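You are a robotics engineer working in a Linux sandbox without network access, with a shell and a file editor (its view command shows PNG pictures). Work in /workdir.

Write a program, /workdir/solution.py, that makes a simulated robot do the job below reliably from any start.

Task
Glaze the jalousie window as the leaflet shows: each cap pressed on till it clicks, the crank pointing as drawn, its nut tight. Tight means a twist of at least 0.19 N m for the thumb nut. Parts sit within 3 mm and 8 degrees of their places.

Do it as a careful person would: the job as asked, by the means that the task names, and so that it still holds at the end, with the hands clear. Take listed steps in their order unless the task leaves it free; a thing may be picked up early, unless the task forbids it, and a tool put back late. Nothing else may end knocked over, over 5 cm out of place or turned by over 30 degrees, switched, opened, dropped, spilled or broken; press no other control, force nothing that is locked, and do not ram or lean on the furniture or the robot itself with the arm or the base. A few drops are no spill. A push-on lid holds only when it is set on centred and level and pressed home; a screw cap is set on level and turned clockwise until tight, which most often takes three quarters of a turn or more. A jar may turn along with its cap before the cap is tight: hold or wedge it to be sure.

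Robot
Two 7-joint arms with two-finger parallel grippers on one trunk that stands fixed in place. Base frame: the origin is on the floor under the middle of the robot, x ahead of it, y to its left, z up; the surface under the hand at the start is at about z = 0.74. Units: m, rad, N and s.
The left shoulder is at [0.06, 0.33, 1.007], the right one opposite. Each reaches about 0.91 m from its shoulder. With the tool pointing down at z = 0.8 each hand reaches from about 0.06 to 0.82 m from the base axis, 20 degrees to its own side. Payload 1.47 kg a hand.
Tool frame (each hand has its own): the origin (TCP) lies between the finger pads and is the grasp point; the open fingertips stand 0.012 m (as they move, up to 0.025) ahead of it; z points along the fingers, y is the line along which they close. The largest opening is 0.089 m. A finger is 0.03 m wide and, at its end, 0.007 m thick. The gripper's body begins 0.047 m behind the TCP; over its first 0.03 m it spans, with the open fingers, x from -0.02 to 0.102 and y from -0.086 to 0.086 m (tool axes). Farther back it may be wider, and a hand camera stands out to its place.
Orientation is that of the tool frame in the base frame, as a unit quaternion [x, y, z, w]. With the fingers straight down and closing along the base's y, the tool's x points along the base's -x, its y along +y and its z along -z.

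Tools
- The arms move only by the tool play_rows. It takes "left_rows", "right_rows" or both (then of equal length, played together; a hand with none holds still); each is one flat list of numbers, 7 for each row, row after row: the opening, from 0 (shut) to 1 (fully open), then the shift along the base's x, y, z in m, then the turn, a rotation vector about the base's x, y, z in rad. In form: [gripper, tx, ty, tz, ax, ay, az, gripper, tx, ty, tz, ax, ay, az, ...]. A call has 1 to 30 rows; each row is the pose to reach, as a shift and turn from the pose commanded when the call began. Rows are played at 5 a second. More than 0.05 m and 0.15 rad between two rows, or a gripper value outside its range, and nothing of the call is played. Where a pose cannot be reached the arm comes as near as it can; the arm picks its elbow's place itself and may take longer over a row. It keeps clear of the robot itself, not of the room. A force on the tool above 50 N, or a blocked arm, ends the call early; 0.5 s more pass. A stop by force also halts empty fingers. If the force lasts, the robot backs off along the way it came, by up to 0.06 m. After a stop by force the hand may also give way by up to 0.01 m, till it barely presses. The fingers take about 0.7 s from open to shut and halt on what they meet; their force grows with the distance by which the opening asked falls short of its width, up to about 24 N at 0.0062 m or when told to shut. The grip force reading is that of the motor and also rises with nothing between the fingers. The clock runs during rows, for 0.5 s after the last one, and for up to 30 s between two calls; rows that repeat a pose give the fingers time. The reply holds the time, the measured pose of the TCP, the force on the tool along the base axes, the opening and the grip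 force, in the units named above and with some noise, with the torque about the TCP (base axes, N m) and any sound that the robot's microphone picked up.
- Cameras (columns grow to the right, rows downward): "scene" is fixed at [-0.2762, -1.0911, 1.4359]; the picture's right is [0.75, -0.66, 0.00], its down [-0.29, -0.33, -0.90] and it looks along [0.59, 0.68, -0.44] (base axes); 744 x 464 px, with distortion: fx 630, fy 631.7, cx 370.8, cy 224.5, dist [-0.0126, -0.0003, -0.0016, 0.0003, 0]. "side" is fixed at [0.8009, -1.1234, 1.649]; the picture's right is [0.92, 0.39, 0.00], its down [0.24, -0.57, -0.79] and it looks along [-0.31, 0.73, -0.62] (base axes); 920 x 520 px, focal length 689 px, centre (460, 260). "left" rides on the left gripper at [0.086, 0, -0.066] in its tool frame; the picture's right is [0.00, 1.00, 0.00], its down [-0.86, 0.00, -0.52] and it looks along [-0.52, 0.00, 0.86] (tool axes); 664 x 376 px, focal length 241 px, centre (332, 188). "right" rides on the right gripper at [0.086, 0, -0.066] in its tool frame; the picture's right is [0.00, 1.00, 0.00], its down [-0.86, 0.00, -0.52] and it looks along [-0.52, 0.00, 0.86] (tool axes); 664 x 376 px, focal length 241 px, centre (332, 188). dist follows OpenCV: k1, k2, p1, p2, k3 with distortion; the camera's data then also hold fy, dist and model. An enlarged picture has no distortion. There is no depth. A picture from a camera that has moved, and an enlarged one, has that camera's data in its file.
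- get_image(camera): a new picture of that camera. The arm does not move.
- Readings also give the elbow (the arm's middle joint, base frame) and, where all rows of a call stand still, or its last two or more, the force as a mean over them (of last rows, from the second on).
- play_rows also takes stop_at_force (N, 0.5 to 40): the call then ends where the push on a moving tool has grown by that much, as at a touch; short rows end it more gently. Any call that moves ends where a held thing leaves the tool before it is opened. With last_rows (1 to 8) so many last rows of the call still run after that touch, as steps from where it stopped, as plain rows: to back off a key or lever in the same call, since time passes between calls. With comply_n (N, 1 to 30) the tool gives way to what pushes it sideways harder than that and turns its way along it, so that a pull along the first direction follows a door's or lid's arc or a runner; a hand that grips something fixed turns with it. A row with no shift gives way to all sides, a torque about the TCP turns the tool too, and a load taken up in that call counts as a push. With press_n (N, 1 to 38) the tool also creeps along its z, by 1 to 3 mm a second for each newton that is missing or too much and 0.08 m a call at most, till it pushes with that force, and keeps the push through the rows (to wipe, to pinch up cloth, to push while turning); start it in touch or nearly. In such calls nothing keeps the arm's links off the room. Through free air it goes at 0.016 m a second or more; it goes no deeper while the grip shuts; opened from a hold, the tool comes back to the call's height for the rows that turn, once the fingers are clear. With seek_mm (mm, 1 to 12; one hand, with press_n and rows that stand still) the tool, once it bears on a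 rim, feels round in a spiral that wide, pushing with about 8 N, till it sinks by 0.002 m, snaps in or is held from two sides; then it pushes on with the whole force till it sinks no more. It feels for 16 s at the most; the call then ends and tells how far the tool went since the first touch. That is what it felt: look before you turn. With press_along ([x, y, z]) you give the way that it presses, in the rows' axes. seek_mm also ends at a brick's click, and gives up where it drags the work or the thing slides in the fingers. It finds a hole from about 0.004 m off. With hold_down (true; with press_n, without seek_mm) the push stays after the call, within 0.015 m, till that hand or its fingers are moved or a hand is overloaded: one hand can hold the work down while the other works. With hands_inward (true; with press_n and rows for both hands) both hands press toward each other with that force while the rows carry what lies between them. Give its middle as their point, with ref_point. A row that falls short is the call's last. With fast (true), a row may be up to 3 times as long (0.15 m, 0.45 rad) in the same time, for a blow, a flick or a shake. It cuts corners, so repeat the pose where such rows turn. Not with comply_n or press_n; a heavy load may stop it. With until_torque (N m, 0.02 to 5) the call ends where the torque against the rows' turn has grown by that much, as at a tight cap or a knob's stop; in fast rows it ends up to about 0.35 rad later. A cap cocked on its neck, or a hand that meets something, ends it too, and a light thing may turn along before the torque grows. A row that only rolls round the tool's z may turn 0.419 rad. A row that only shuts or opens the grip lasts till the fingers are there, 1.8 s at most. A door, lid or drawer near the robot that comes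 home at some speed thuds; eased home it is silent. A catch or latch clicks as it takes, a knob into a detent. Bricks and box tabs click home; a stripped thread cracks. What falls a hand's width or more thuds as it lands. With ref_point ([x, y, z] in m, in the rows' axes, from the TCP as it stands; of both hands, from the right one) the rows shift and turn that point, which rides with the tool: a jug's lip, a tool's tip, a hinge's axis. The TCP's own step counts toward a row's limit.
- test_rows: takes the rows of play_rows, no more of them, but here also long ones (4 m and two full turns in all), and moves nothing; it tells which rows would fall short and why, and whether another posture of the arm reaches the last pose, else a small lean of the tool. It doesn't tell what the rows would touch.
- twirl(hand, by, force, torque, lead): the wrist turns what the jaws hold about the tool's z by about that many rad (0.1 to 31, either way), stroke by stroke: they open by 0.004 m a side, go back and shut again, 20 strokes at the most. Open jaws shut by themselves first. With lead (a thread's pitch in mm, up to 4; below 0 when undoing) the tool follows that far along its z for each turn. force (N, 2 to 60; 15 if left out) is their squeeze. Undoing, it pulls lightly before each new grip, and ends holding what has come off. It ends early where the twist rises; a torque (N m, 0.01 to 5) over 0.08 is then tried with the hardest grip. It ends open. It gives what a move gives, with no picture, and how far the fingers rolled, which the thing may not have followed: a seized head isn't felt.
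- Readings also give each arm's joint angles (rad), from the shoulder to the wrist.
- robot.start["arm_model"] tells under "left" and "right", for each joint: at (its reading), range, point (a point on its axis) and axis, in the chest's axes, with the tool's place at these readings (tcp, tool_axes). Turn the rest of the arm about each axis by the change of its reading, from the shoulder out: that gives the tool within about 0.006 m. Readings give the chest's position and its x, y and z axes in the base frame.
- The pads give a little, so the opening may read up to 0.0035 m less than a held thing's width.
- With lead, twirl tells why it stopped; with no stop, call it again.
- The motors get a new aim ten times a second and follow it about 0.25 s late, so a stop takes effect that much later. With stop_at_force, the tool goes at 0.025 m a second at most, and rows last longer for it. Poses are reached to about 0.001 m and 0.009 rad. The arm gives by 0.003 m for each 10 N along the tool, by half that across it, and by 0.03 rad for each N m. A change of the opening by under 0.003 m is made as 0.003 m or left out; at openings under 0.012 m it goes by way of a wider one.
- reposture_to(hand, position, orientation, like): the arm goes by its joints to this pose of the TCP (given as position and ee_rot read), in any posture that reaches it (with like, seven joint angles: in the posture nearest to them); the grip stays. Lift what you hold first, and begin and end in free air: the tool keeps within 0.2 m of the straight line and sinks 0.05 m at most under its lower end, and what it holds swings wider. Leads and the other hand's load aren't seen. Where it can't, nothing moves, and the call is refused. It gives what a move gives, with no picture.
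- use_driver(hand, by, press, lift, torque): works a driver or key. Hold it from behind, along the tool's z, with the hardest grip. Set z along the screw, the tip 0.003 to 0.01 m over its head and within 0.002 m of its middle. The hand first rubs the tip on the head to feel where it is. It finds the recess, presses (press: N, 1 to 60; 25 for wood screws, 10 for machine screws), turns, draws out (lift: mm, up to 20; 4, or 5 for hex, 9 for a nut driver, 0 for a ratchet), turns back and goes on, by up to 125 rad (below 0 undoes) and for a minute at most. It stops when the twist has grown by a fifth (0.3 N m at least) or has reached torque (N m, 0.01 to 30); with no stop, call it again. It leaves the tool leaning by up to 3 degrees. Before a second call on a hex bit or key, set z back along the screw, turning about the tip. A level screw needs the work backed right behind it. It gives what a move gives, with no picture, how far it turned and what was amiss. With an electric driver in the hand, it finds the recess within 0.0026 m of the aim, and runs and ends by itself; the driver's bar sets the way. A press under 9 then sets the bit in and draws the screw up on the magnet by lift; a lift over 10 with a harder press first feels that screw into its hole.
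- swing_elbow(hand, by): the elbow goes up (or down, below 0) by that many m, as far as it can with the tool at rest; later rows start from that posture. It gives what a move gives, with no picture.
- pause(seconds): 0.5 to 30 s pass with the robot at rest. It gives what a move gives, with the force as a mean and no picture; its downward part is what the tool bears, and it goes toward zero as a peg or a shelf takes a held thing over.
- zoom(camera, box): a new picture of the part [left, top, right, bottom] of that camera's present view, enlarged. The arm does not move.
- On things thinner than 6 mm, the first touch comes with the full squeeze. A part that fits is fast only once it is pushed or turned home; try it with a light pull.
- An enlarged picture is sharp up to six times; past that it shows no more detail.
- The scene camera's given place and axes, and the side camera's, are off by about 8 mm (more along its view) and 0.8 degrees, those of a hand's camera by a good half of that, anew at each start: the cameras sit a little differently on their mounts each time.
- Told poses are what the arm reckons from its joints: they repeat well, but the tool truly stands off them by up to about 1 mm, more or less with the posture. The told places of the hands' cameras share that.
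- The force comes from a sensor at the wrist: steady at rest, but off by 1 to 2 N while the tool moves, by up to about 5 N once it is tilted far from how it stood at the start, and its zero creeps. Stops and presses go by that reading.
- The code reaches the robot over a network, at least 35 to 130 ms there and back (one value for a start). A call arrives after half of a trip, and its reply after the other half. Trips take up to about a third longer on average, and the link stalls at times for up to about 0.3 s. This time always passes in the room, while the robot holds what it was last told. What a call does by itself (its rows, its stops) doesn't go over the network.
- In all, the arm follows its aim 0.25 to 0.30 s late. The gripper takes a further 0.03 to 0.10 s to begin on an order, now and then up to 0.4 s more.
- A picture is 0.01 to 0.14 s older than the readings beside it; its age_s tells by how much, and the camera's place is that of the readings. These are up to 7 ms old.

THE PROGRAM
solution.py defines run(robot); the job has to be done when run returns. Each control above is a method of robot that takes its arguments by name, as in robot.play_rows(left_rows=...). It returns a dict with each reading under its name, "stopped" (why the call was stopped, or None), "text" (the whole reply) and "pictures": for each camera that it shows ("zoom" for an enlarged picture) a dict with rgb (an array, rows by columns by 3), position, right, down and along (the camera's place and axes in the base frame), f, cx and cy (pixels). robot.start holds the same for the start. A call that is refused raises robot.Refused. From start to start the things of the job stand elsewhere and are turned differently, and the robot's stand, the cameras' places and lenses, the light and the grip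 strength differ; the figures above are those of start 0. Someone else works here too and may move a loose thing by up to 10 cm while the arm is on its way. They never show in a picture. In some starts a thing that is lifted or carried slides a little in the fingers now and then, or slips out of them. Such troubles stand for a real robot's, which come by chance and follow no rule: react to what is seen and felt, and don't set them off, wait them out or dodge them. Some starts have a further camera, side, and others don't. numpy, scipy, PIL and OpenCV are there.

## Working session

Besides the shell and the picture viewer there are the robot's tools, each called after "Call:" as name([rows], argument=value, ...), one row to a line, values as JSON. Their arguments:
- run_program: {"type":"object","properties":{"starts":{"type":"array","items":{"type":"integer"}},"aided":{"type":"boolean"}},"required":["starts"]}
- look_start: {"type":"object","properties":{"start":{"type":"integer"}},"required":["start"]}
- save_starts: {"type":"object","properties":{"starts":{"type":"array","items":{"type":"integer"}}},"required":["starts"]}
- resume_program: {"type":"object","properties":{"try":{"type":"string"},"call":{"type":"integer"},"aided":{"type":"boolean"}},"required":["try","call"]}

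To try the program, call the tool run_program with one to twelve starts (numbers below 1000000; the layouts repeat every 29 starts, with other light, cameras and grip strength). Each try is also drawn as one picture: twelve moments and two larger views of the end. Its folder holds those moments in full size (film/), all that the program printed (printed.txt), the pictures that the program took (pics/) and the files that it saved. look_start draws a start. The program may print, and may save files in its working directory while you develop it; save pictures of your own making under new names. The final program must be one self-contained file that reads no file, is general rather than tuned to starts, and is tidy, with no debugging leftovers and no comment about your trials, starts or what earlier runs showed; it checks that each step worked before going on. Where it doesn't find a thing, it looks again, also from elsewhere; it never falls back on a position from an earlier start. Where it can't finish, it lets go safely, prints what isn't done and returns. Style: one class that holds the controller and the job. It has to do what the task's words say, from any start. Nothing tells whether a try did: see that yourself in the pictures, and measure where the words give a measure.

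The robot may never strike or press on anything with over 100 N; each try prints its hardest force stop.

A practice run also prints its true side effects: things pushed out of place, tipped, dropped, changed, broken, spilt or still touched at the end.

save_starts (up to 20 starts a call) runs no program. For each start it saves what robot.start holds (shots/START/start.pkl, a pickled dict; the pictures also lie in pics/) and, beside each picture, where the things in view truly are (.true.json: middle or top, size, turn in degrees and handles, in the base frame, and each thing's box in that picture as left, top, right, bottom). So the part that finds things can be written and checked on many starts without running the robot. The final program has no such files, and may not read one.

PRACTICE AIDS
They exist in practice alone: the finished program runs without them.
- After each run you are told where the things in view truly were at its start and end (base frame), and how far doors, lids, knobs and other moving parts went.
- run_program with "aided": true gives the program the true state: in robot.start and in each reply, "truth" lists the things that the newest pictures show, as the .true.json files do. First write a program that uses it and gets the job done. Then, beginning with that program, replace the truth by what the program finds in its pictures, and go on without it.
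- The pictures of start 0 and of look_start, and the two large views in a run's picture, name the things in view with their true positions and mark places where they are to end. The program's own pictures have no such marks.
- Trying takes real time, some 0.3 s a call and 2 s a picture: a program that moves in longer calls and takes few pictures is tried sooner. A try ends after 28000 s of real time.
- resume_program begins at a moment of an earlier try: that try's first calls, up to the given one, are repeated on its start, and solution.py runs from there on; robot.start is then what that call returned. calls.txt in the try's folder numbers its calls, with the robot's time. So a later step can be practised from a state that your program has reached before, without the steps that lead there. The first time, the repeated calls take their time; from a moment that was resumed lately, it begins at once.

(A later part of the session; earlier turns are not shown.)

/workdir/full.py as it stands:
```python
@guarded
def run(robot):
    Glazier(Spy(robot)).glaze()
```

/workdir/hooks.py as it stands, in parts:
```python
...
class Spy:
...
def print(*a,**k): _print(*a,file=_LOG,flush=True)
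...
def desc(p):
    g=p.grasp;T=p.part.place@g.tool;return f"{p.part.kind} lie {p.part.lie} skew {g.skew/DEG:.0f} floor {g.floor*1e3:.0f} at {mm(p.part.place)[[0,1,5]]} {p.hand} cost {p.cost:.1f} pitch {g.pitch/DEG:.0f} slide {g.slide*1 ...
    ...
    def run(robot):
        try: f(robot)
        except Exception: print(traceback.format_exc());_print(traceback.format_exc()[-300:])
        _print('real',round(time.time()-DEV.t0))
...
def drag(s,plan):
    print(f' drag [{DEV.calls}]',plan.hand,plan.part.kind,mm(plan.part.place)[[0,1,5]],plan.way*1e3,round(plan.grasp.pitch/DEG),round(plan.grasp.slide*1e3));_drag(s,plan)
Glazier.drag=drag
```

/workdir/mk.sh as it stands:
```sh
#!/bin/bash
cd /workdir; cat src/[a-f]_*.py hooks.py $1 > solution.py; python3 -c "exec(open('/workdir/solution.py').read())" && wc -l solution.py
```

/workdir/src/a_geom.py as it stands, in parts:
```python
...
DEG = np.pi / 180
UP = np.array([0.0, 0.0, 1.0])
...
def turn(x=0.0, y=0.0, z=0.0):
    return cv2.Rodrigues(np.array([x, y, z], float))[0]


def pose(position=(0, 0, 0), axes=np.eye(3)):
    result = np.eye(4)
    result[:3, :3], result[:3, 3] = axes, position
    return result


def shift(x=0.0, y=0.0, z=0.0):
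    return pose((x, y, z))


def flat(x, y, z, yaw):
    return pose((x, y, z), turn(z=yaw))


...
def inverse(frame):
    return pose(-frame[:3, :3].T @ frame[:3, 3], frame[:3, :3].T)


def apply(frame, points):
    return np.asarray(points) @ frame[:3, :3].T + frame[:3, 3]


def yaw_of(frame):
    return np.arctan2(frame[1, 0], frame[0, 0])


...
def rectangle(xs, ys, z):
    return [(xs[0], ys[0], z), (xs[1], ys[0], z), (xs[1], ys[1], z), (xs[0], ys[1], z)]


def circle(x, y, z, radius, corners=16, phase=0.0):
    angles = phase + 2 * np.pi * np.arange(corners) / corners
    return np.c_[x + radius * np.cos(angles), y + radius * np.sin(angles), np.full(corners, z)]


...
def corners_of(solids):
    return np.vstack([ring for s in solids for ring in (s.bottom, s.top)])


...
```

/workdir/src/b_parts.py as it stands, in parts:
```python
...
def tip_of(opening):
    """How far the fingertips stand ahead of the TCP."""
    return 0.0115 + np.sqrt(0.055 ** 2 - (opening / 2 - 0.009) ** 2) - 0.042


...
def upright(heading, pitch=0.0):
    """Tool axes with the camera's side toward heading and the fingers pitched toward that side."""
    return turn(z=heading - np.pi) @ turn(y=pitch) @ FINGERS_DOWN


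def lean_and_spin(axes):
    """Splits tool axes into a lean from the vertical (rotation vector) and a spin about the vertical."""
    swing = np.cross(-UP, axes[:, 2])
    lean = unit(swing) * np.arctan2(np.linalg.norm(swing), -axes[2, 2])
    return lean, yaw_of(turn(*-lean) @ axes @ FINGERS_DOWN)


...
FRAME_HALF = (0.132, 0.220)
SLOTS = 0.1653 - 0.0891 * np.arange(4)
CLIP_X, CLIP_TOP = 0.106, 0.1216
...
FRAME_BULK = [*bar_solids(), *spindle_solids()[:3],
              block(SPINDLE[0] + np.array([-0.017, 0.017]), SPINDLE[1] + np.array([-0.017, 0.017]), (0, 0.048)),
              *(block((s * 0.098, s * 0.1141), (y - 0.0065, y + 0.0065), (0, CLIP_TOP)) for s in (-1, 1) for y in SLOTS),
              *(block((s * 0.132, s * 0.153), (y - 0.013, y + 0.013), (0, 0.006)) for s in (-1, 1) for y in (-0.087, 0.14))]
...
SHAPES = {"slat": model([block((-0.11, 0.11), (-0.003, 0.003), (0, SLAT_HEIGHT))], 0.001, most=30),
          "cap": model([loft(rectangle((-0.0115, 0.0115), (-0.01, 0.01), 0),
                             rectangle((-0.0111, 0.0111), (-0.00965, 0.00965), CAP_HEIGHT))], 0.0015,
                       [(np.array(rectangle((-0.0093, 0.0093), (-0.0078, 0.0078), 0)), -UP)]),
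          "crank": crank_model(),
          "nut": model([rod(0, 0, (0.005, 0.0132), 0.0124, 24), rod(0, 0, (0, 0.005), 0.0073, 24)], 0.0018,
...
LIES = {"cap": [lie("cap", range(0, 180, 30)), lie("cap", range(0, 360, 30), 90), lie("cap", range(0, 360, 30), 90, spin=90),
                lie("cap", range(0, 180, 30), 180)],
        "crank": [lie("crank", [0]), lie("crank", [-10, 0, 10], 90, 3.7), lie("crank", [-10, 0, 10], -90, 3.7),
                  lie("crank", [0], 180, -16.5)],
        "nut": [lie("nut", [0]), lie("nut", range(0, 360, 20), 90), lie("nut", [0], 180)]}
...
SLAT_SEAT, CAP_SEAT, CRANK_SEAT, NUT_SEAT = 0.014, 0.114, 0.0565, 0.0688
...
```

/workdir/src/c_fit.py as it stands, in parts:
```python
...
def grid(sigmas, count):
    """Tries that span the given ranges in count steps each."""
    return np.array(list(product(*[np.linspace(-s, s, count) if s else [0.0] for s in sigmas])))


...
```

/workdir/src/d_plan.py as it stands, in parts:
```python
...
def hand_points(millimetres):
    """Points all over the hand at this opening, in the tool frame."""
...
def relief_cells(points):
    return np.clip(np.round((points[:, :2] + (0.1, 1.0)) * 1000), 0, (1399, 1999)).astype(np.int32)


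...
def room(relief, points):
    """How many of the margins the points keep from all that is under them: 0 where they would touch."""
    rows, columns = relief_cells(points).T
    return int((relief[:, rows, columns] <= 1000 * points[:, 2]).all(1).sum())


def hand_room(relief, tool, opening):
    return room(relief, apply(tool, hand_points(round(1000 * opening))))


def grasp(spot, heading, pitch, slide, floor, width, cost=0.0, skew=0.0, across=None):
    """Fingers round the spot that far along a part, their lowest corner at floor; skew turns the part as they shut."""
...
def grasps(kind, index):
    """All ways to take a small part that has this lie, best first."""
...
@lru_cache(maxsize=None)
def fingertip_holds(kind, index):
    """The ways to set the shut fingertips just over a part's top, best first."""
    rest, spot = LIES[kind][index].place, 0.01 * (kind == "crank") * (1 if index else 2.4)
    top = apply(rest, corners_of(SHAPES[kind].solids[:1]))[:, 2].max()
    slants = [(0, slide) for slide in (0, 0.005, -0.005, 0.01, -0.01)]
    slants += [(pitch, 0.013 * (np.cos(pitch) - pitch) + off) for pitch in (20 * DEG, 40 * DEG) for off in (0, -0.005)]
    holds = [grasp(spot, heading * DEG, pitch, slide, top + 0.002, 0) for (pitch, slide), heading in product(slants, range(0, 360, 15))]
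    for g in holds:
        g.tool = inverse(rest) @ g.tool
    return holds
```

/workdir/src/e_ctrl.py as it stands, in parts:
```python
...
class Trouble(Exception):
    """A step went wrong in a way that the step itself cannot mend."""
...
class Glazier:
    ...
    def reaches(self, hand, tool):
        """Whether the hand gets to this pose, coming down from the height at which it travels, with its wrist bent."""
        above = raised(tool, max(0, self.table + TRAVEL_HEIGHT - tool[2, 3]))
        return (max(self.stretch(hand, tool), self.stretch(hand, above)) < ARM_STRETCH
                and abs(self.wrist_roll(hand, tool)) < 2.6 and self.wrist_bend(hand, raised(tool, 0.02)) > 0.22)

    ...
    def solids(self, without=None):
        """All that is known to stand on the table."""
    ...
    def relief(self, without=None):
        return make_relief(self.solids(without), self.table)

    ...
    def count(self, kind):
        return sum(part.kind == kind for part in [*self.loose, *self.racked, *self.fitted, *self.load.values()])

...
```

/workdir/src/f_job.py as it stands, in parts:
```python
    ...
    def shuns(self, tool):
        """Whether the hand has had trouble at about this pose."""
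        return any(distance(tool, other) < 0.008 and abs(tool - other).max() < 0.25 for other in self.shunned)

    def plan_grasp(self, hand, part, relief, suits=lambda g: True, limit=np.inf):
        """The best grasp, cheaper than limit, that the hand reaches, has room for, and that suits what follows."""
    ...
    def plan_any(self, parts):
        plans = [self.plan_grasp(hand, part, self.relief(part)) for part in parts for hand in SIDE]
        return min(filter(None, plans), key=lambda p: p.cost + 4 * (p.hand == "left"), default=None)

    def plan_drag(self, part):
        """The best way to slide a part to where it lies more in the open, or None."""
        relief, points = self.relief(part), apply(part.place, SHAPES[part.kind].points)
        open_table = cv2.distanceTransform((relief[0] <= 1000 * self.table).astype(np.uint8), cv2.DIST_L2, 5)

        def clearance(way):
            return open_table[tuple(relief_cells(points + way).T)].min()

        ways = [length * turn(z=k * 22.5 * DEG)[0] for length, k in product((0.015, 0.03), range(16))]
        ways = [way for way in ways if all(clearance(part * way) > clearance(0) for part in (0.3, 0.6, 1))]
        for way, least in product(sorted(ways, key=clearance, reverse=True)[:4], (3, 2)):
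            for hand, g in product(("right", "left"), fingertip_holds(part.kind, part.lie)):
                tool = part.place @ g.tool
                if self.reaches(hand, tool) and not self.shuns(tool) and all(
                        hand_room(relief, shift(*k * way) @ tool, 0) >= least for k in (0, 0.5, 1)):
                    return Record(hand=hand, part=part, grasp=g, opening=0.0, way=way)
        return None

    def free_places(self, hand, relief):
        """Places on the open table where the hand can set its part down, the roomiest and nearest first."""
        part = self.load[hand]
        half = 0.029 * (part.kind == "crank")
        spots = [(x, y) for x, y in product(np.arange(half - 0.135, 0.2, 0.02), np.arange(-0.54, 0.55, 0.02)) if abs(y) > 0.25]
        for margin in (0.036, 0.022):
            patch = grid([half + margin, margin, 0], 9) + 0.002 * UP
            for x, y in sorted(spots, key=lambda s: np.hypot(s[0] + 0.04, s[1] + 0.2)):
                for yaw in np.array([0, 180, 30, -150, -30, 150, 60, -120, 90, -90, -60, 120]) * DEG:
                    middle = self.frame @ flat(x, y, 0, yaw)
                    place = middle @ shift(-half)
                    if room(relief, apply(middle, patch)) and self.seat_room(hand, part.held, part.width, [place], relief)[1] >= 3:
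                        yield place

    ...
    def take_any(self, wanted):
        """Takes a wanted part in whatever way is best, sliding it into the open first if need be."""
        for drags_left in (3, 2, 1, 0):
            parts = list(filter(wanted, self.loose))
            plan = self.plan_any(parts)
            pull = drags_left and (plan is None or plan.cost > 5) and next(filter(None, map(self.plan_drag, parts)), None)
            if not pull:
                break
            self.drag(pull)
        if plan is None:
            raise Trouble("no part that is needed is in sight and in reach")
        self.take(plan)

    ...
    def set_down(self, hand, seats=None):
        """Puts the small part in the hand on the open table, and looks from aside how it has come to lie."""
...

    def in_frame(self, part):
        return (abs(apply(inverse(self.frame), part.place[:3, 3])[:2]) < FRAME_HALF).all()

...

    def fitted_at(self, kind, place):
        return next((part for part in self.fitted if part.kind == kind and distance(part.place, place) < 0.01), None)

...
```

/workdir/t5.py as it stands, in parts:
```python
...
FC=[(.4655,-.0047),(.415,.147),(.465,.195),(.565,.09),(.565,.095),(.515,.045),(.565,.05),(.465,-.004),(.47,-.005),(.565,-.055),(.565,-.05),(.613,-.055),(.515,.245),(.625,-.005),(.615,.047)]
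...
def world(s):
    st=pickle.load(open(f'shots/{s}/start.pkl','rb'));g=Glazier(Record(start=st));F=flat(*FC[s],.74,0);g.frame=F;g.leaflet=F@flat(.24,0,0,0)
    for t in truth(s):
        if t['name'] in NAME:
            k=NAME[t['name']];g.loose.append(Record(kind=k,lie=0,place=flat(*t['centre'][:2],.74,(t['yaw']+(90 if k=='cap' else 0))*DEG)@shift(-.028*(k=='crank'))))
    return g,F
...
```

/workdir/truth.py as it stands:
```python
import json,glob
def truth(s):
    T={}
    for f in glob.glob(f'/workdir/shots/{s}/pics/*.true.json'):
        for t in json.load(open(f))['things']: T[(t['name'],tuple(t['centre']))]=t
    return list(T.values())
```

```bash
cd /workdir && python3 - <<'E'
def sub(path,old,new):
    s=open(path).read();assert s.count(old)==1,(path,old,s.count(old));open(path,'w').write(s.replace(old,new))
def between(path,a,b,new):
    s=open(path).read();i=s.index(a);j=len(s) if b is None else s.index(b,i);open(path,'w').write(s[:i]+new+s[j:])
between('src/d_plan.py','def fingertip_holds',None,'''def fingertip_holds(kind, index):
    """The ways to set the shut fingertips just over a part's top, best first."""
    rest, spot = LIES[kind][index].place, 0.01 * (kind == "crank") * (1 if index else 2.4)
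    top = apply(rest, corners_of(SHAPES[kind].solids[:1]))[:, 2].max()
    holds = []
    for pitch, roll, slide in product(np.array([0, -20, 20, 40]) * DEG, np.array([0, -18, 18]) * DEG, (0, -0.005, 0.005)):
        axes = turn(x=roll) @ upright(0, pitch)
        tips = np.array(rectangle((-0.0135, 0.0135), (-0.006, 0.006), tip_of(0))) @ axes.T
        lowest = tips[tips[:, 2] < tips[:, 2].min() + 1e-4].mean(0)
        local = pose((slide * (1 if pitch else 2.4), 0, top + 0.003) - lowest, axes)
        holds += [Record(tool=inverse(rest) @ flat(spot, 0, 0, heading * DEG) @ local,
                         cost=abs(pitch) + 3 * abs(roll) + 60 * abs(slide)) for heading in range(0, 360, 15)]
    return sorted(holds, key=lambda g: g.cost)
''')
p='src/f_job.py'
between(p,'        for way, least in product(sorted(ways','    def free_places','''        holds = [(hand, g) for g, hand in product(fingertip_holds(part.kind, part.lie), ("right", "left"))
                 if self.reaches(hand, part.place @ g.tool) and not self.shuns(part.place @ g.tool)]
        for least in (3, 2):
            roomy = list(islice(((hand, g) for hand, g in holds if hand_room(relief, part.place @ g.tool, 0) >= least), 40))
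            for way, (hand, g) in product(sorted(ways, key=clearance, reverse=True)[:8], roomy):
                if all(hand_room(relief, shift(*k * way) @ part.place @ g.tool, 0) >= least for k in (0.5, 1)):
                    return Record(hand=hand, part=part, grasp=g, opening=0.0, way=way)
        return None

''')
between(p,'    def in_frame(self','    def fitted_at','''    def shut_in(self, part):
        """Whether the part lies in or behind the frame, where the slats would keep the hand from it."""
        x, y, _ = apply(inverse(self.frame), part.place[:3, 3])
        return x > -FRAME_HALF[0] and abs(y) < FRAME_HALF[1]

    def clear_frame(self):
        """Moves the small parts that the slats would shut in to the open table."""
        while self.load or any(map(self.shut_in, self.loose)):
            if not self.load:
                self.take_any(self.shut_in)
            self.set_down(*self.load)

''')
sub('hooks.py',",round(plan.grasp.pitch/DEG),round(plan.grasp.slide*1e3))",",round(plan.grasp.cost,2))")
E
cat > t8.py <<'E'
"""Monte Carlo of the planner: a single part at a random place."""
exec(open('/workdir/t5.py').read().split("if __name__")[0])
seed,N,mode=int(sys.argv[1]),int(sys.argv[2]),sys.argv[3];rng=np.random.default_rng(seed);res=[]
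W={s:world(s) for s in range(15)}
while len(res)<N:
    s=rng.integers(15);g,F=W[s];g.loose=[];g.fitted=[];kind=rng.choice(['cap']*6+['nut','crank'])
    x,y=rng.uniform(-.17,.22),rng.uniform(-.27,.15)
    lie=0 if mode=='up' or rng.random()<.5 else rng.integers(1,len(LIES[kind]))
    if mode=='glazed':
        g.fitted=[Record(kind='slat',place=F@shift(0,v,SLAT_SEAT)) for v in SLOTS]+[Record(kind='cap',place=F@shift(CLIP_X,v,CAP_SEAT)) for v in SLOTS]
        y=rng.uniform(-.2,.22)
    place=F@flat(x,y,0,rng.uniform(0,6.3))@LIES[kind][lie].place
    pts=apply(place,SHAPES[kind].points)
    if not room(g.relief(),np.c_[pts[:,:2],np.full(len(pts),.742)]) or place[0,3]>.82: continue
    p=Record(kind=kind,place=place,lie=lie);g.loose=[p];t0=time.time();drags=0
    for left in (3,2,1,0):
        pl=g.plan_any([p]);d=left and (pl is None or pl.cost>5) and g.plan_drag(p)
        if not d: break
        p.place=shift(*d.way)@p.place;drags+=1
    res.append((pl is None,pl is not None and pl.cost>9,drags,time.time()-t0))
    if pl is None or pl.cost>9: print(s,FC[s],kind,lie,f'{x:.3f} {y:.3f}','drags',drags,desc(pl)[:30])
r=np.array(res,float);print('none',r[:,0].mean(),'tight',r[:,1].mean(),'drags',np.bincount(r[:,2].astype(int)),'time',r[:,3].mean(),r[:,3].max())
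E
(python3 t8.py 1 300 up > /tmp/a.txt &  python3 smoke.py 6 11 > /tmp/b.txt 2>&1; wait); cat /tmp/a.txt /tmp/b.txt
```

```text
11 (0.613, -0.055) crank 0 0.182 0.030 drags 0 NONE
8 (0.47, -0.005) cap 0 -0.089 -0.088 drags 0 right cost 18.4 pitch -20 slid
13 (0.625, -0.005) nut 0 0.194 0.133 drags 0 left cost 13.0 pitch 40 slide 
13 (0.625, -0.005) cap 0 0.190 0.063 drags 0 NONE
14 (0.615, 0.047) cap 0 0.153 0.000 drags 0 NONE
11 (0.613, -0.055) nut 0 0.096 0.009 drags 0 NONE
11 (0.613, -0.055) cap 0 0.150 0.102 drags 0 NONE
9 (0.565, -0.055) cap 0 0.159 -0.016 drags 0 NONE
none 0.02 tight 0.006666666666666667 drags [236  64] time 0.44789503574371337 3.291701316833496
  set down cap right [-0.035 -0.26 ]
  set down cap right [-0.035 -0.32 ]
Traceback (most recent call last):
  File "/workdir/smoke.py", line 49, in <module>
    G.glaze();print(n,'calls',G.robot.n)
    ~~~~~~~^^
  File "<string>", line 1673, in glaze
  File "<string>", line 1661, in attempt
  File "<string>", line 1326, in clear_frame
  File "<string>", line 1255, in take_any
  File "/workdir/smoke.py", line 40, in dr
    _dr(s,plan);plan.part.place=shift(*plan.way)@plan.part.place;s.loose.append(plan.part);print('  drag',plan.part.kind)
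    ~~~^^^^^^^^
  File "<string>", line 1239, in drag
  File "/workdir/smoke.py", line 33, in cd
    def cd(s,plan): s.robot.w[plan.hand]=plan.grasp.width;return _cd(s,plan)
                                         ^^^^^^^^^^^^^^^^
AttributeError: 'types.SimpleNamespace' object has no attribute 'width'
```

```bash
cd /workdir && sed -i 's/s.robot.w\[plan.hand\]=plan.grasp.width/s.robot.w[plan.hand]=getattr(plan.grasp,"width",0)/' smoke.py && cat > t9.py <<'E'
exec(open('/workdir/t5.py').read().split("if __name__")[0])
im=np.full((900,1500,3),255,'uint8')
def px(p,o): return (int(o+350-p[1]*1000),int(450-p[0]*1000))
for sd in FRAME_BULK: cv2.polylines(im,[cv2.convexHull(np.array([px(c,0) for c in corners_of([sd])]))],True,(0,0,0))
for s in range(15):
    g,F=world(s)
    for p in g.loose:
        c=p.place@shift(.028*(p.kind=='crank'));col={'cap':(0,0,0),'nut':(0,160,255),'crank':(255,0,0)}[p.kind]
        q=apply(inverse(F)@p.place,corners_of(SHAPES[p.kind].solids));cv2.polylines(im,[cv2.convexHull(np.array([px(v,0) for v in q]))],True,col)
        cv2.circle(im,(int(1150-c[1,3]*600),int(800-c[0,3]*800)),4,col,-1)
    cv2.drawMarker(im,(int(1150-F[1,3]*600),int(800-F[0,3]*800)),(0,0,255))
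for x in (.3,.4,.5,.6,.7,.8): cv2.putText(im,str(x),(960,int(800-x*800)),0,.5,(0,0,0))
for y in (-.4,-.2,0,.2): cv2.putText(im,str(y),(int(1150-y*600),620),0,.5,(0,0,0))
cv2.imwrite('v/a.png',im[100:750])
E
rm -f v/a.png; python3 t9.py; python3 smoke.py 6 11
```

```text
  set down cap right [-0.035 -0.26 ]
  set down cap right [-0.035 -0.32 ]
  drag cap
  set down cap right [ 0.025 -0.32 ]
clearing the frame: no part that is needed is in sight and in reachTraceback (most recent call last):
  File "/workdir/smoke.py", line 49, in <module>
    G.glaze();print(n,'calls',G.robot.n)
    ~~~~~~~^^
  File "<string>", line 1673, in glaze
  File "<string>", line 1660, in attempt
  File "<string>", line 1643, in take_stock
  File "<string>", line 1041, in find_slats
  File "<string>", line 566, in find_holder
  File "/workdir/smoke.py", line 31, in slat_colour
    def slat_colour(v,p): return next(x.colour for x in G.racked if distance(x.place,p)<.005)
                                 ~~~~^^^^^^^^^^^^^^^^^^^^^^^^^^^^^^^^^^^^^^^^^^^^^^^^^^^^^^^^
StopIteration
```

View /workdir/v/a.png

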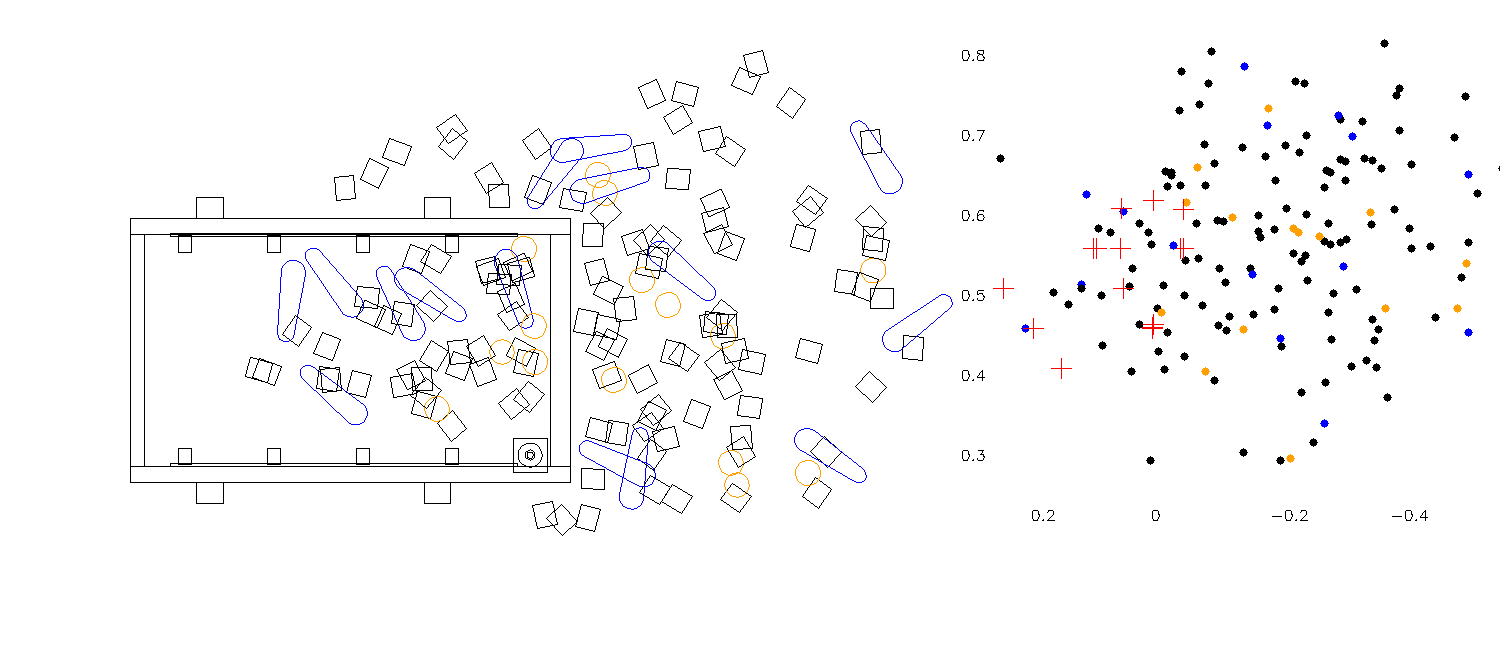

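```bash
cd /workdir && python3 - <<'E'
def sub(path,old,new):
    s=open(path).read();assert s.count(old)==1,(path,old,s.count(old));open(path,'w').write(s.replace(old,new))
def between(path,a,b,new):
    s=open(path).read();i=s.index(a);j=len(s) if b is None else s.index(b,i);open(path,'w').write(s[:i]+new+s[j:])
p='src/f_job.py'
between(p,'    def plan_drag(','    def free_places','''    def drags(self, part, relief):
        """The ways in which the shut fingertips can slide a part over the table, toward the open first."""
        points = apply(part.place, SHAPES[part.kind].points)
        open_table = cv2.distanceTransform((relief[0] <= 1000 * self.table).astype(np.uint8), cv2.DIST_L2, 5)

        def clearance(way):
            return min(0.03, open_table[tuple(relief_cells(points + way).T)].min() / 1000)

        def fits(hand, g, way, least):
            tools = [shift(*k * way) @ part.place @ g.tool for k in np.linspace(1, 0, 1 + int(np.linalg.norm(way) / 0.012))]
            return self.reaches(hand, tools[0]) and all(hand_room(relief, tool, 0) >= least for tool in tools)

        holds = [(hand, g) for g, hand in product(fingertip_holds(part.kind, part.lie), ("right", "left"))
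                 if not self.shuns(part.place @ g.tool) and fits(hand, g, 0 * UP, 2)][:60]
        ways = [length * turn(z=k * 22.5 * DEG)[0] for length, k in product((0.015, 0.03, 0.055), range(16))]
        for way in sorted(ways, key=lambda way: 0.1 * way[1] + 0.03 * np.linalg.norm(way) - clearance(way)):
            if all(clearance(k * way) > min(clearance(0 * UP), 0.004) for k in (0.25, 0.5, 0.75, 1)):
                yield from islice((Record(hand=hand, part=part, grasp=g, opening=0.0, way=way)
                                   for least, (hand, g) in product((3, 2), holds) if fits(hand, g, way, least)), 1)

    def plan_drag(self, part, limit):
        """The way to slide a part after which it is gripped best, at a cost under limit; or None."""
        relief, best = self.relief(part), None
        for drag in self.drags(part, relief):
            if best is None and limit == np.inf:
                best = drag
            there = Record(kind=part.kind, place=shift(*drag.way) @ part.place, lie=part.lie)
            for hand in ("right", "left"):
                plan = self.plan_grasp(hand, there, relief, limit=limit - 1)
                if plan is not None:
                    best, limit = drag, plan.cost
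        return best

''')
between(p,'        for drags_left in (3, 2, 1, 0):','        if plan is None:\n            raise Trouble("no part that','''        for drags_left in (3, 2, 1, 0):
            parts = list(filter(wanted, self.loose))
            plan = self.plan_any(parts)
            cost = np.inf if plan is None else plan.cost
            drag = drags_left and cost > 5 and next(filter(None, (self.plan_drag(part, cost) for part in parts)), None)
            if not drag:
                break
            self.drag(drag)
''')
sub('t8.py',"d=left and (pl is None or pl.cost>5) and g.plan_drag(p)","d=left and (pl is None or pl.cost>5) and g.plan_drag(p,pl.cost if pl else np.inf)")
sub('t8.py',"    lie=0 if mode=='up' or","    if mode=='behind': x,y=rng.uniform(.14,.225),rng.uniform(-.22,.02)\n    lie=0 if mode in('up','behind') or")
E
(python3 t8.py 1 250 up > /tmp/a.txt &  python3 t8.py 2 150 behind > /tmp/b.txt 2>&1; wait); cat /tmp/a.txt /tmp/b.txt
```

```text
3 (0.565, 0.09) cap 0 0.157 0.035 drags 0 left cost 11.3 pitch 0 slide 0
11 (0.613, -0.055) crank 0 0.182 0.030 drags 0 NONE
8 (0.47, -0.005) cap 0 -0.089 -0.088 drags 0 right cost 18.4 pitch -20 slid
13 (0.625, -0.005) cap 0 0.190 0.063 drags 0 NONE
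14 (0.615, 0.047) cap 0 0.153 0.000 drags 0 NONE
11 (0.613, -0.055) nut 0 0.096 0.009 drags 0 NONE
none 0.016 tight 0.008 drags [201  47   2] time 0.5359994096755981 6.909692049026489
11 (0.613, -0.055) cap 0 0.194 0.012 drags 0 right cost 11.6 pitch 40 slide
13 (0.625, -0.005) nut 0 0.175 0.014 drags 0 NONE
6 (0.565, 0.05) cap 0 0.150 -0.025 drags 0 NONE
3 (0.565, 0.09) cap 0 0.152 -0.022 drags 0 NONE
11 (0.613, -0.055) nut 0 0.171 0.007 drags 0 NONE
13 (0.625, -0.005) crank 0 0.183 0.016 drags 0 NONE
9 (0.565, -0.055) crank 0 0.160 0.008 drags 0 right cost 14.5 pitch 0 slide 
13 (0.625, -0.005) nut 0 0.178 0.017 drags 0 NONE
14 (0.615, 0.047) cap 0 0.151 -0.000 drags 0 NONE
14 (0.615, 0.047) nut 0 0.153 -0.016 drags 0 NONE
11 (0.613, -0.055) nut 0 0.180 -0.041 drags 0 NONE
9 (0.565, -0.055) cap 0 0.150 -0.005 drags 0 NONE
none 0.06666666666666667 tight 0.013333333333333334 drags [92 56  1  1] time 0.6564525318145752 5.860221862792969
```

```bash
cd /workdir && (python3 smoke.py 6 11 2>&1 | tail -20 | tr "\n" ";" | sed -e "s/  */ /g") && ./mk.sh full.py
```

```text
 set down cap right [-0.035 -0.26 ]; set down cap right [-0.035 -0.32 ]; drag cap; set down cap right [ 0.025 -0.32 ];clearing the frame: no part that is needed is in sight and in reach;Traceback (most recent call last):; File "/workdir/smoke.py", line 49, in <module>; G.glaze();print(n,'calls',G.robot.n); ~~~~~~~^^; File "<string>", line 1688, in glaze; File "<string>", line 1675, in attempt; File "<string>", line 1658, in take_stock; File "<string>", line 1041, in find_slats; File "<string>", line 566, in find_holder; File "/workdir/smoke.py", line 31, in slat_colour; def slat_colour(v,p): return next(x.colour for x in G.racked if distance(x.place,p)<.005); ~~~~^^^^^^^^^^^^^^^^^^^^^^^^^^^^^^^^^^^^^^^^^^^^^^^^^^^^^^^^;StopIteration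;1780 solution.py
```

```bash
cd /workdir && cat > t7.py <<'E'
exec(open('/workdir/t5.py').read().split("if __name__")[0])
for s in map(int,sys.argv[1:]):
    g,F=world(s);print('layout',s,FC[s])
    for p in g.loose:
        pl=g.plan_any([p])
        if pl is None or pl.cost>4:
            print('  ',p.kind,(inverse(F)@p.place)[:2,3],round(yaw_of(p.place)/DEG),desc(pl))
            d=g.plan_drag(p,pl.cost if pl else np.inf);print('      drag',d and (d.hand,d.way,d.grasp.cost))
            rel=g.relief(p)
            print('  holds',[(h,round(x.cost,2),hand_room(rel,p.place@x.tool,0),g.reaches(h,p.place@x.tool)) for x in fingertip_holds(p.kind,0) for h in ['right'] if hand_room(rel,p.place@x.tool,0)>0][:12])
            if d: p.place=shift(*d.way)@p.place;print('      then',desc(g.plan_any([p])))
E
python3 t7.py 6
```

```text
layout 6 (0.565, 0.05)
   cap [ 0.091 -0.086] 58 NONE
      drag None
  holds []
   cap [ 0.221 -0.102] -55 NONE
      drag ('right', array([-0.039, -0.039,  0.   ]), np.float64(0.6981317007977318))
  holds [('right', np.float64(0.0), 1, np.False_), ('right', np.float64(0.0), 1, np.False_), ('right', np.float64(0.0), 1, np.False_), ('right', np.float64(0.0), 1, np.False_), ('right', np.float64(0.0), 1, np.False_), ('right', np.float64(0.0), 1, np.False_), ('right', np.float64(0.3), 2, np.False_), ('right', np.float64(0.3), 1, np.False_), ('right', np.float64(0.3), 1, np.False_), ('right', np.float64(0.3), 1, np.False_), ('right', np.float64(0.3), 1, np.False_), ('right', np.float64(0.3), 1, np.False_)]
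      then right cost 1.8 pitch 20 slide 4 w 23 across 23 open 37 head 35
```

```bash
cd /workdir && cat > t10.py <<'E'
exec(open('/workdir/t5.py').read().split("if __name__")[0])
g,F=world(6);p=min(g.loose,key=lambda p:np.linalg.norm((inverse(F)@p.place)[:2,3]-(.091,-.086)));rel=g.relief(p)
print([(q.kind,(inverse(F)@q.place)[:2,3]) for q in g.loose])
R=[]
for h in fingertip_holds('cap',0):
    T=p.place@h.tool;P=apply(T,hand_points(0));r,c=relief_cells(P).T;bad=rel[0][r,c]>1000*P[:,2]
    R.append((bad.sum(),h.cost,T,P[bad]))
for n,c,T,P in sorted(R,key=lambda r:r[0])[:8]:
    print(n,round(c,2),T[:3,2],T[:3,0],apply(inverse(F),P)[:3].tolist(),apply(inverse(T),P)[:2].round(3).tolist())
E
python3 t10.py | sed -E 's/([0-9]\.[0-9]{3})[0-9]+/\1/g'
```

```text
[('crank', array([-0.125, -0.293])), ('cap', array([ 0.091, -0.086])), ('cap', array([ 0.221, -0.102])), ('cap', array([ 0.111, -0.368])), ('cap', array([-0.016, -0.109])), ('cap', array([-0.148, -0.386])), ('cap', array([ 0.023, -0.257])), ('cap', array([ 0.115, -0.243])), ('cap', array([ 0.034, -0.163])), ('nut', array([ 0.175, -0.248]))]
1 1.24 [ 0.226  0.211 -0.951] [-0.682  0.731 -0.   ] [[0.099, -0.097, 0.113]] [[-0.026, 0.021, -0.066]]
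1 1.24 [ 0.226  0.211 -0.951] [ 0.682 -0.731  0.   ] [[0.099, -0.097, 0.113]] [[0.026, -0.021, -0.066]]
2 1.0 [ 0.642 -0.022 -0.766] [ 0.766 -0.027  0.643] [[0.096, -0.096, 0.039], [0.096, -0.100, 0.039]] [[0.008, 0.01, 0.016], [0.008, 0.014, 0.016]]
2 1.24 [ 0.273  0.145 -0.951] [-0.469  0.883 -0.   ] [[0.098, -0.096, 0.103], [0.104, -0.094, 0.116]] [[-0.025, 0.021, -0.056], [-0.026, 0.032, -0.066]]
2 1.24 [ 0.273  0.145 -0.951] [ 0.469 -0.883  0.   ] [[0.098, -0.096, 0.103], [0.104, -0.094, 0.116]] [[0.025, -0.021, -0.056], [0.026, -0.032, -0.066]]
3 0.3 [ 0.  0. -1.] [ 0.682 -0.731  0.   ] [[0.099, -0.095, 0.099], [0.100, -0.096, 0.109], [0.101, -0.097, 0.119]] [[0.025, -0.0, -0.056], [0.026, 0.0, -0.066]]
3 0.3 [ 0.  0. -1.] [ 0.848 -0.53   0.   ] [[0.097, -0.019, 0.119], [0.097, -0.102, 0.109], [0.098, -0.103, 0.119]] [[-0.018, -0.06, -0.076], [0.026, 0.011, -0.066]]
3 0.3 [ 0.  0. -1.] [-0.682  0.731  0.   ] [[0.099, -0.095, 0.099], [0.100, -0.096, 0.109], [0.101, -0.097, 0.119]] [[-0.025, 0.0, -0.056], [-0.026, -0.0, -0.066]]
```

```bash
cd /workdir && python3 - <<'E'
def sub(path,old,new):
    s=open(path).read();assert s.count(old)==1,(path,old,s.count(old));open(path,'w').write(s.replace(old,new))
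p='src/d_plan.py'
sub(p,'''    for pitch, roll, slide in product(np.array([0, -20, 20, 40]) * DEG, np.array([0, -18, 18]) * DEG, (0, -0.005, 0.005)):
''','''    for pitch, roll, off in product(np.array([0, -20, 20, 40]) * DEG, np.array([0, -18, 18]) * DEG, grid([0.005, 0.005, 0], 3)):
''')
sub(p,'''pose((slide * (1 if pitch else 2.4), 0, top + 0.003) - lowest, axes)''','''pose(off * (1 if pitch else 2.4, 1, 1) + (top + 0.003) * UP - lowest, axes)''')
sub(p,'60 * abs(slide))','100 * np.linalg.norm(off))')
p='src/f_job.py'
sub(p,'''        holds = [(hand, g) for g, hand in product(fingertip_holds(part.kind, part.lie), ("right", "left"))
                 if not self.shuns(part.place @ g.tool) and fits(hand, g, 0 * UP, 2)][:60]
''','''        holds = list(islice(((hand, g) for g, hand in product(fingertip_holds(part.kind, part.lie), ("right", "left"))
                             if not self.shuns(part.place @ g.tool) and fits(hand, g, 0 * UP, 1)), 100))
''')
sub(p,'product((3, 2), holds)','product((3, 2, 1), holds)')
E
python3 t7.py 6 | cut -c1-200; (python3 t8.py 1 250 up > /tmp/a.txt &  python3 t8.py 3 120 glazed > /tmp/b.txt 2>&1; wait); cat /tmp/a.txt; tail -40 /tmp/b.txt
```

```text
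layout 6 (0.565, 0.05)
   cap [ 0.091 -0.086] 58 NONE
      drag ('left', array([-0.051, -0.021,  0.   ]), np.float64(1.4052384819842794))
  holds [('right', np.float64(1.41), 1, np.False_), ('right', np.float64(1.41), 1, np.False_), ('right', np.float64(1.41), 1, np.False_), ('right', np.float64(1.41), 2, np.False_), ('right', np.float6
      then right cost 0.5 pitch 20 slide 4 w 20 across 20 open 34 head 58
   cap [ 0.221 -0.102] -55 NONE
      drag ('right', array([-0.039, -0.039,  0.   ]), np.float64(0.6981317007977318))
  holds [('right', np.float64(0.0), 1, np.False_), ('right', np.float64(0.0), 1, np.False_), ('right', np.float64(0.0), 1, np.False_), ('right', np.float64(0.0), 1, np.False_), ('right', np.float64(0.
      then right cost 1.8 pitch 20 slide 4 w 23 across 23 open 37 head 35
Still running in the background as job /tmp/bash_jobs.1000/f1e232716ba5 (pid 7259).
```

```bash
cat /tmp/a.txt; cat /tmp/b.txt; ps aux | grep t8.py | head
```

```text
11 (0.613, -0.055) crank 0 0.182 0.030 drags 0 NONE
13 (0.625, -0.005) cap 0 0.190 0.063 drags 0 NONE
14 (0.615, 0.047) cap 0 0.153 0.000 drags 0 NONE
none 0.012 tight 0.0 drags [198  52] time 0.5612659416198731 4.4805498123168945
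agent     7597  0.0  0.0   4320  2688 ?        S    04:10   0:00 grep t8.py
```

```bash
cd /workdir && pkill -f t8.py; sed -i "s/if pl is None or pl.cost>9: print(s,FC\[s\],kind,lie,f'{x:.3f} {y:.3f}','drags',drags,desc(pl)\[:30\])/if pl is None or pl.cost>9 or len(sys.argv)>4: print(s,FC[s],kind,lie,f'{x:.3f} {y:.3f}','drags',drags,desc(pl)[:30],round(time.time()-t0),flush=True)/" t8.py; timeout 280 python3 t8.py 3 40 glazed v > /tmp/b.txt 2>&1; cat /tmp/b.txt
```

```text
8 (0.47, -0.005) nut 0 -0.169 -0.068 drags 0 right cost 1.3 pitch 0 slide 4 1
4 (0.565, 0.095) cap 0 0.014 0.097 drags 1 left cost 20.8 pitch -3 slide  55
7 (0.465, -0.004) cap 0 -0.014 -0.124 drags 0 right cost 3.1 pitch 10 slide  0
7 (0.465, -0.004) cap 2 -0.054 0.097 drags 2 right cost 12.5 pitch -3 slide 114
3 (0.565, 0.09) cap 0 -0.034 0.030 drags 0 right cost 18.5 pitch -3 slide 47
6 (0.565, 0.05) cap 0 0.193 -0.082 drags 1 right cost 1.8 pitch 20 slide  2
3 (0.565, 0.09) cap 3 0.220 0.170 drags 1 left cost 1.8 pitch 55 slide - 1
8 (0.47, -0.005) cap 2 0.160 -0.030 drags 1 right cost 3.8 pitch 20 slide  3
14 (0.615, 0.047) cap 2 -0.050 0.129 drags 0 left cost 17.1 pitch -3 slide  24
8 (0.47, -0.005) cap 0 0.146 0.036 drags 1 right cost 1.3 pitch 10 slide  3
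1 (0.415, 0.147) crank 0 -0.087 0.059 drags 0 right cost 8.5 pitch 0 slide 4 4
```

```bash
cd /workdir && python3 - <<'E'
def sub(path,old,new):
    s=open(path).read();assert s.count(old)==1,(path,old,s.count(old));open(path,'w').write(s.replace(old,new))
sub('src/d_plan.py','''    return room(relief, apply(tool, hand_points(round(1000 * opening))))''','''    points = hand_points(round(1000 * opening))
    return room(relief, apply(tool, points[::29])) and room(relief, apply(tool, points))''')
sub('src/f_job.py','for drag in self.drags(part, relief):','for drag in islice(self.drags(part, relief), 20):')
E
cat > /tmp/prof.py <<'E'
import sys;sys.argv=['t8','3','4','glazed','v']
import cProfile;cProfile.run(open('/workdir/t8.py').read(),sort='tottime')
E
cd /workdir && PYTHONPATH=/workdir timeout 400 python3 /tmp/prof.py | head -26 | cut -c1-130; python3 -c "
exec(open('/workdir/t5.py').read().split('if __name__')[0]);print(len(hand_points(30)),[len(grasps(k,i)) for k in LIES for i in range(len(LIES[k]))])"
```

```text
         10163 function calls (9958 primitive calls) in 0.049 seconds

   Ordered by: internal time

   ncalls  tottime  percall  cumtime  percall filename:lineno(function)
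     22/1    0.033    0.001    0.049    0.049 {built-in method builtins.exec}
       19    0.003    0.000    0.003    0.000 {built-in method marshal.loads}
       38    0.002    0.000    0.002    0.000 {method 'read' of '_io.BufferedReader' objects}
       76    0.001    0.000    0.003    0.000 {built-in method builtins.__build_class__}
  160/156    0.000    0.000    0.001    0.000 {built-in method __new__ of type object at 0x7f1e61bd9c40}
       76    0.000    0.000    0.000    0.000 _constants.py:60(__new__)
       62    0.000    0.000    0.001    0.000 <frozen importlib._bootstrap_external>:1621(find_spec)
        2    0.000    0.000    0.000    0.000 {built-in method _imp.create_dynamic}
      110    0.000    0.000    0.000    0.000 {built-in method posix.stat}
       38    0.000    0.000    0.000    0.000 {built-in method _io.open_code}
        5    0.000    0.000    0.000    0.000 {built-in method _imp.exec_builtin}
      323    0.000    0.000    0.000    0.000 <frozen importlib._bootstrap_external>:131(_path_join)
        2    0.000    0.000    0.000    0.000 enum.py:1755(convert_class)
       19    0.000    0.000    0.006    0.000 <frozen importlib._bootstrap_external>:1090(get_code)
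     11/7    0.000    0.000    0.000    0.000 _parser.py:511(_parse)
       84    0.000    0.000    0.000    0.000 enum.py:355(__setitem__)
        9    0.000    0.000    0.001    0.000 enum.py:499(__new__)
     27/3    0.000    0.000    0.016    0.005 <frozen importlib._bootstrap>:1349(_find_and_load)
        1    0.000    0.000    0.000    0.000 {built-in method builtins.eval}
       27    0.000    0.000    0.002    0.000 <frozen importlib._bootstrap>:1240(_find_spec)
       31    0.000    0.000    0.000    0.000 <frozen importlib._bootstrap>:304(acquire)
4926 [1400, 1004, 1004, 1008, 672, 24, 24, 28, 1200, 1004, 1008]Traceback (most recent call last):
    prof.run(statement)
    ~~~~~~~~^^^^^^^^^^^
    return self.runctx(cmd, dict, dict)
           ~~~~~~~~~~~^^^^^^^^^^^^^^^^^
    exec(cmd, globals, locals)
    ~~~~^^^^^^^^^^^^^^^^^^^^^^
  File "<string>", line 2, in <module>
  File "<string>", line 2, in <module>
  File "<string>", line 10, in <module>
ModuleNotFoundError: No module named 'cv2'

During handling of the above exception, another exception occurred:

Traceback (most recent call last):
  File "/tmp/prof.py", line 2, in <module>
    import cProfile;cProfile.run(open('/workdir/t8.py').read(),sort='tottime')
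                    ~~~~~~~~~~~~^^^^^^^^^^^^^^^^^^^^^^^^^^^^^^^^^^^^^^^^^^^^^^
BrokenPipeError: [Errno 32] Broken pipe
```

```bash
cd /workdir && timeout 400 python3 -m cProfile -s tottime t8.py 3 4 glazed v 2>&1 | head -22 | cut -c1-130
```

```text
8 (0.47, -0.005) nut 0 -0.169 -0.068 drags 0 right cost 1.3 pitch 0 slide 4 1
4 (0.565, 0.095) cap 0 0.014 0.097 drags 1 left cost 20.8 pitch -3 slide  30
7 (0.465, -0.004) cap 0 -0.014 -0.124 drags 0 right cost 3.1 pitch 10 slide  0
7 (0.465, -0.004) cap 2 -0.054 0.097 drags 2 right cost 12.5 pitch -3 slide 55
none 0.0 tight 0.5 drags [2 1 1] time 21.538441002368927 55.29175591468811
         86501728 function calls (86487057 primitive calls) in 86.936 seconds

   Ordered by: internal time

   ncalls  tottime  percall  cumtime  percall filename:lineno(function)
   387299    8.071    0.000   20.516    0.000 <string>:686(room)
   538470    6.667    0.000   22.053    0.000 numeric.py:1556(cross)
  2518618    6.347    0.000   10.820    0.000 _linalg.py:2623(norm)
  3232592    5.432    0.000    8.602    0.000 numeric.py:1420(normalize_axis_tuple)
  2111982    5.202    0.000    5.202    0.000 {method 'reduce' of 'numpy.ufunc' objects}
   533166    4.872    0.000   37.423    0.000 <string>:226(lean_and_spin)
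  1615410    3.769    0.000   13.999    0.000 numeric.py:1482(moveaxis)
   389973    3.636    0.000    8.166    0.000 <string>:670(relief_cells)
   627789    3.567    0.000    8.168    0.000 <string>:824(wrist)
  1320452    3.264    0.000    9.777    0.000 <string>:62(unit)
   390211    3.220    0.000    3.270    0.000 <string>:46(apply)
   553897    3.113    0.000    3.113    0.000 {Rodrigues}
```

```bash
cd /workdir && python3 - <<'E'
def sub(path,old,new):
    s=open(path).read();assert s.count(old)==1,(path,old,s.count(old));open(path,'w').write(s.replace(old,new))
sub('src/a_geom.py','swing = np.cross(-UP, axes[:, 2])','swing = np.array([axes[1, 2], -axes[0, 2], 0.0])')
import numpy as np;z=np.array([.3,.5,-.8]);print(np.cross([0,0,-1],z))
E
./mk.sh full.py
```

```text
1781 solution.pyTraceback (most recent call last):
  File "<stdin>", line 3, in <module>
  File "<stdin>", line 2, in sub
AssertionError: ('src/a_geom.py', 'swing = np.cross(-UP, axes[:, 2])', 0)
```

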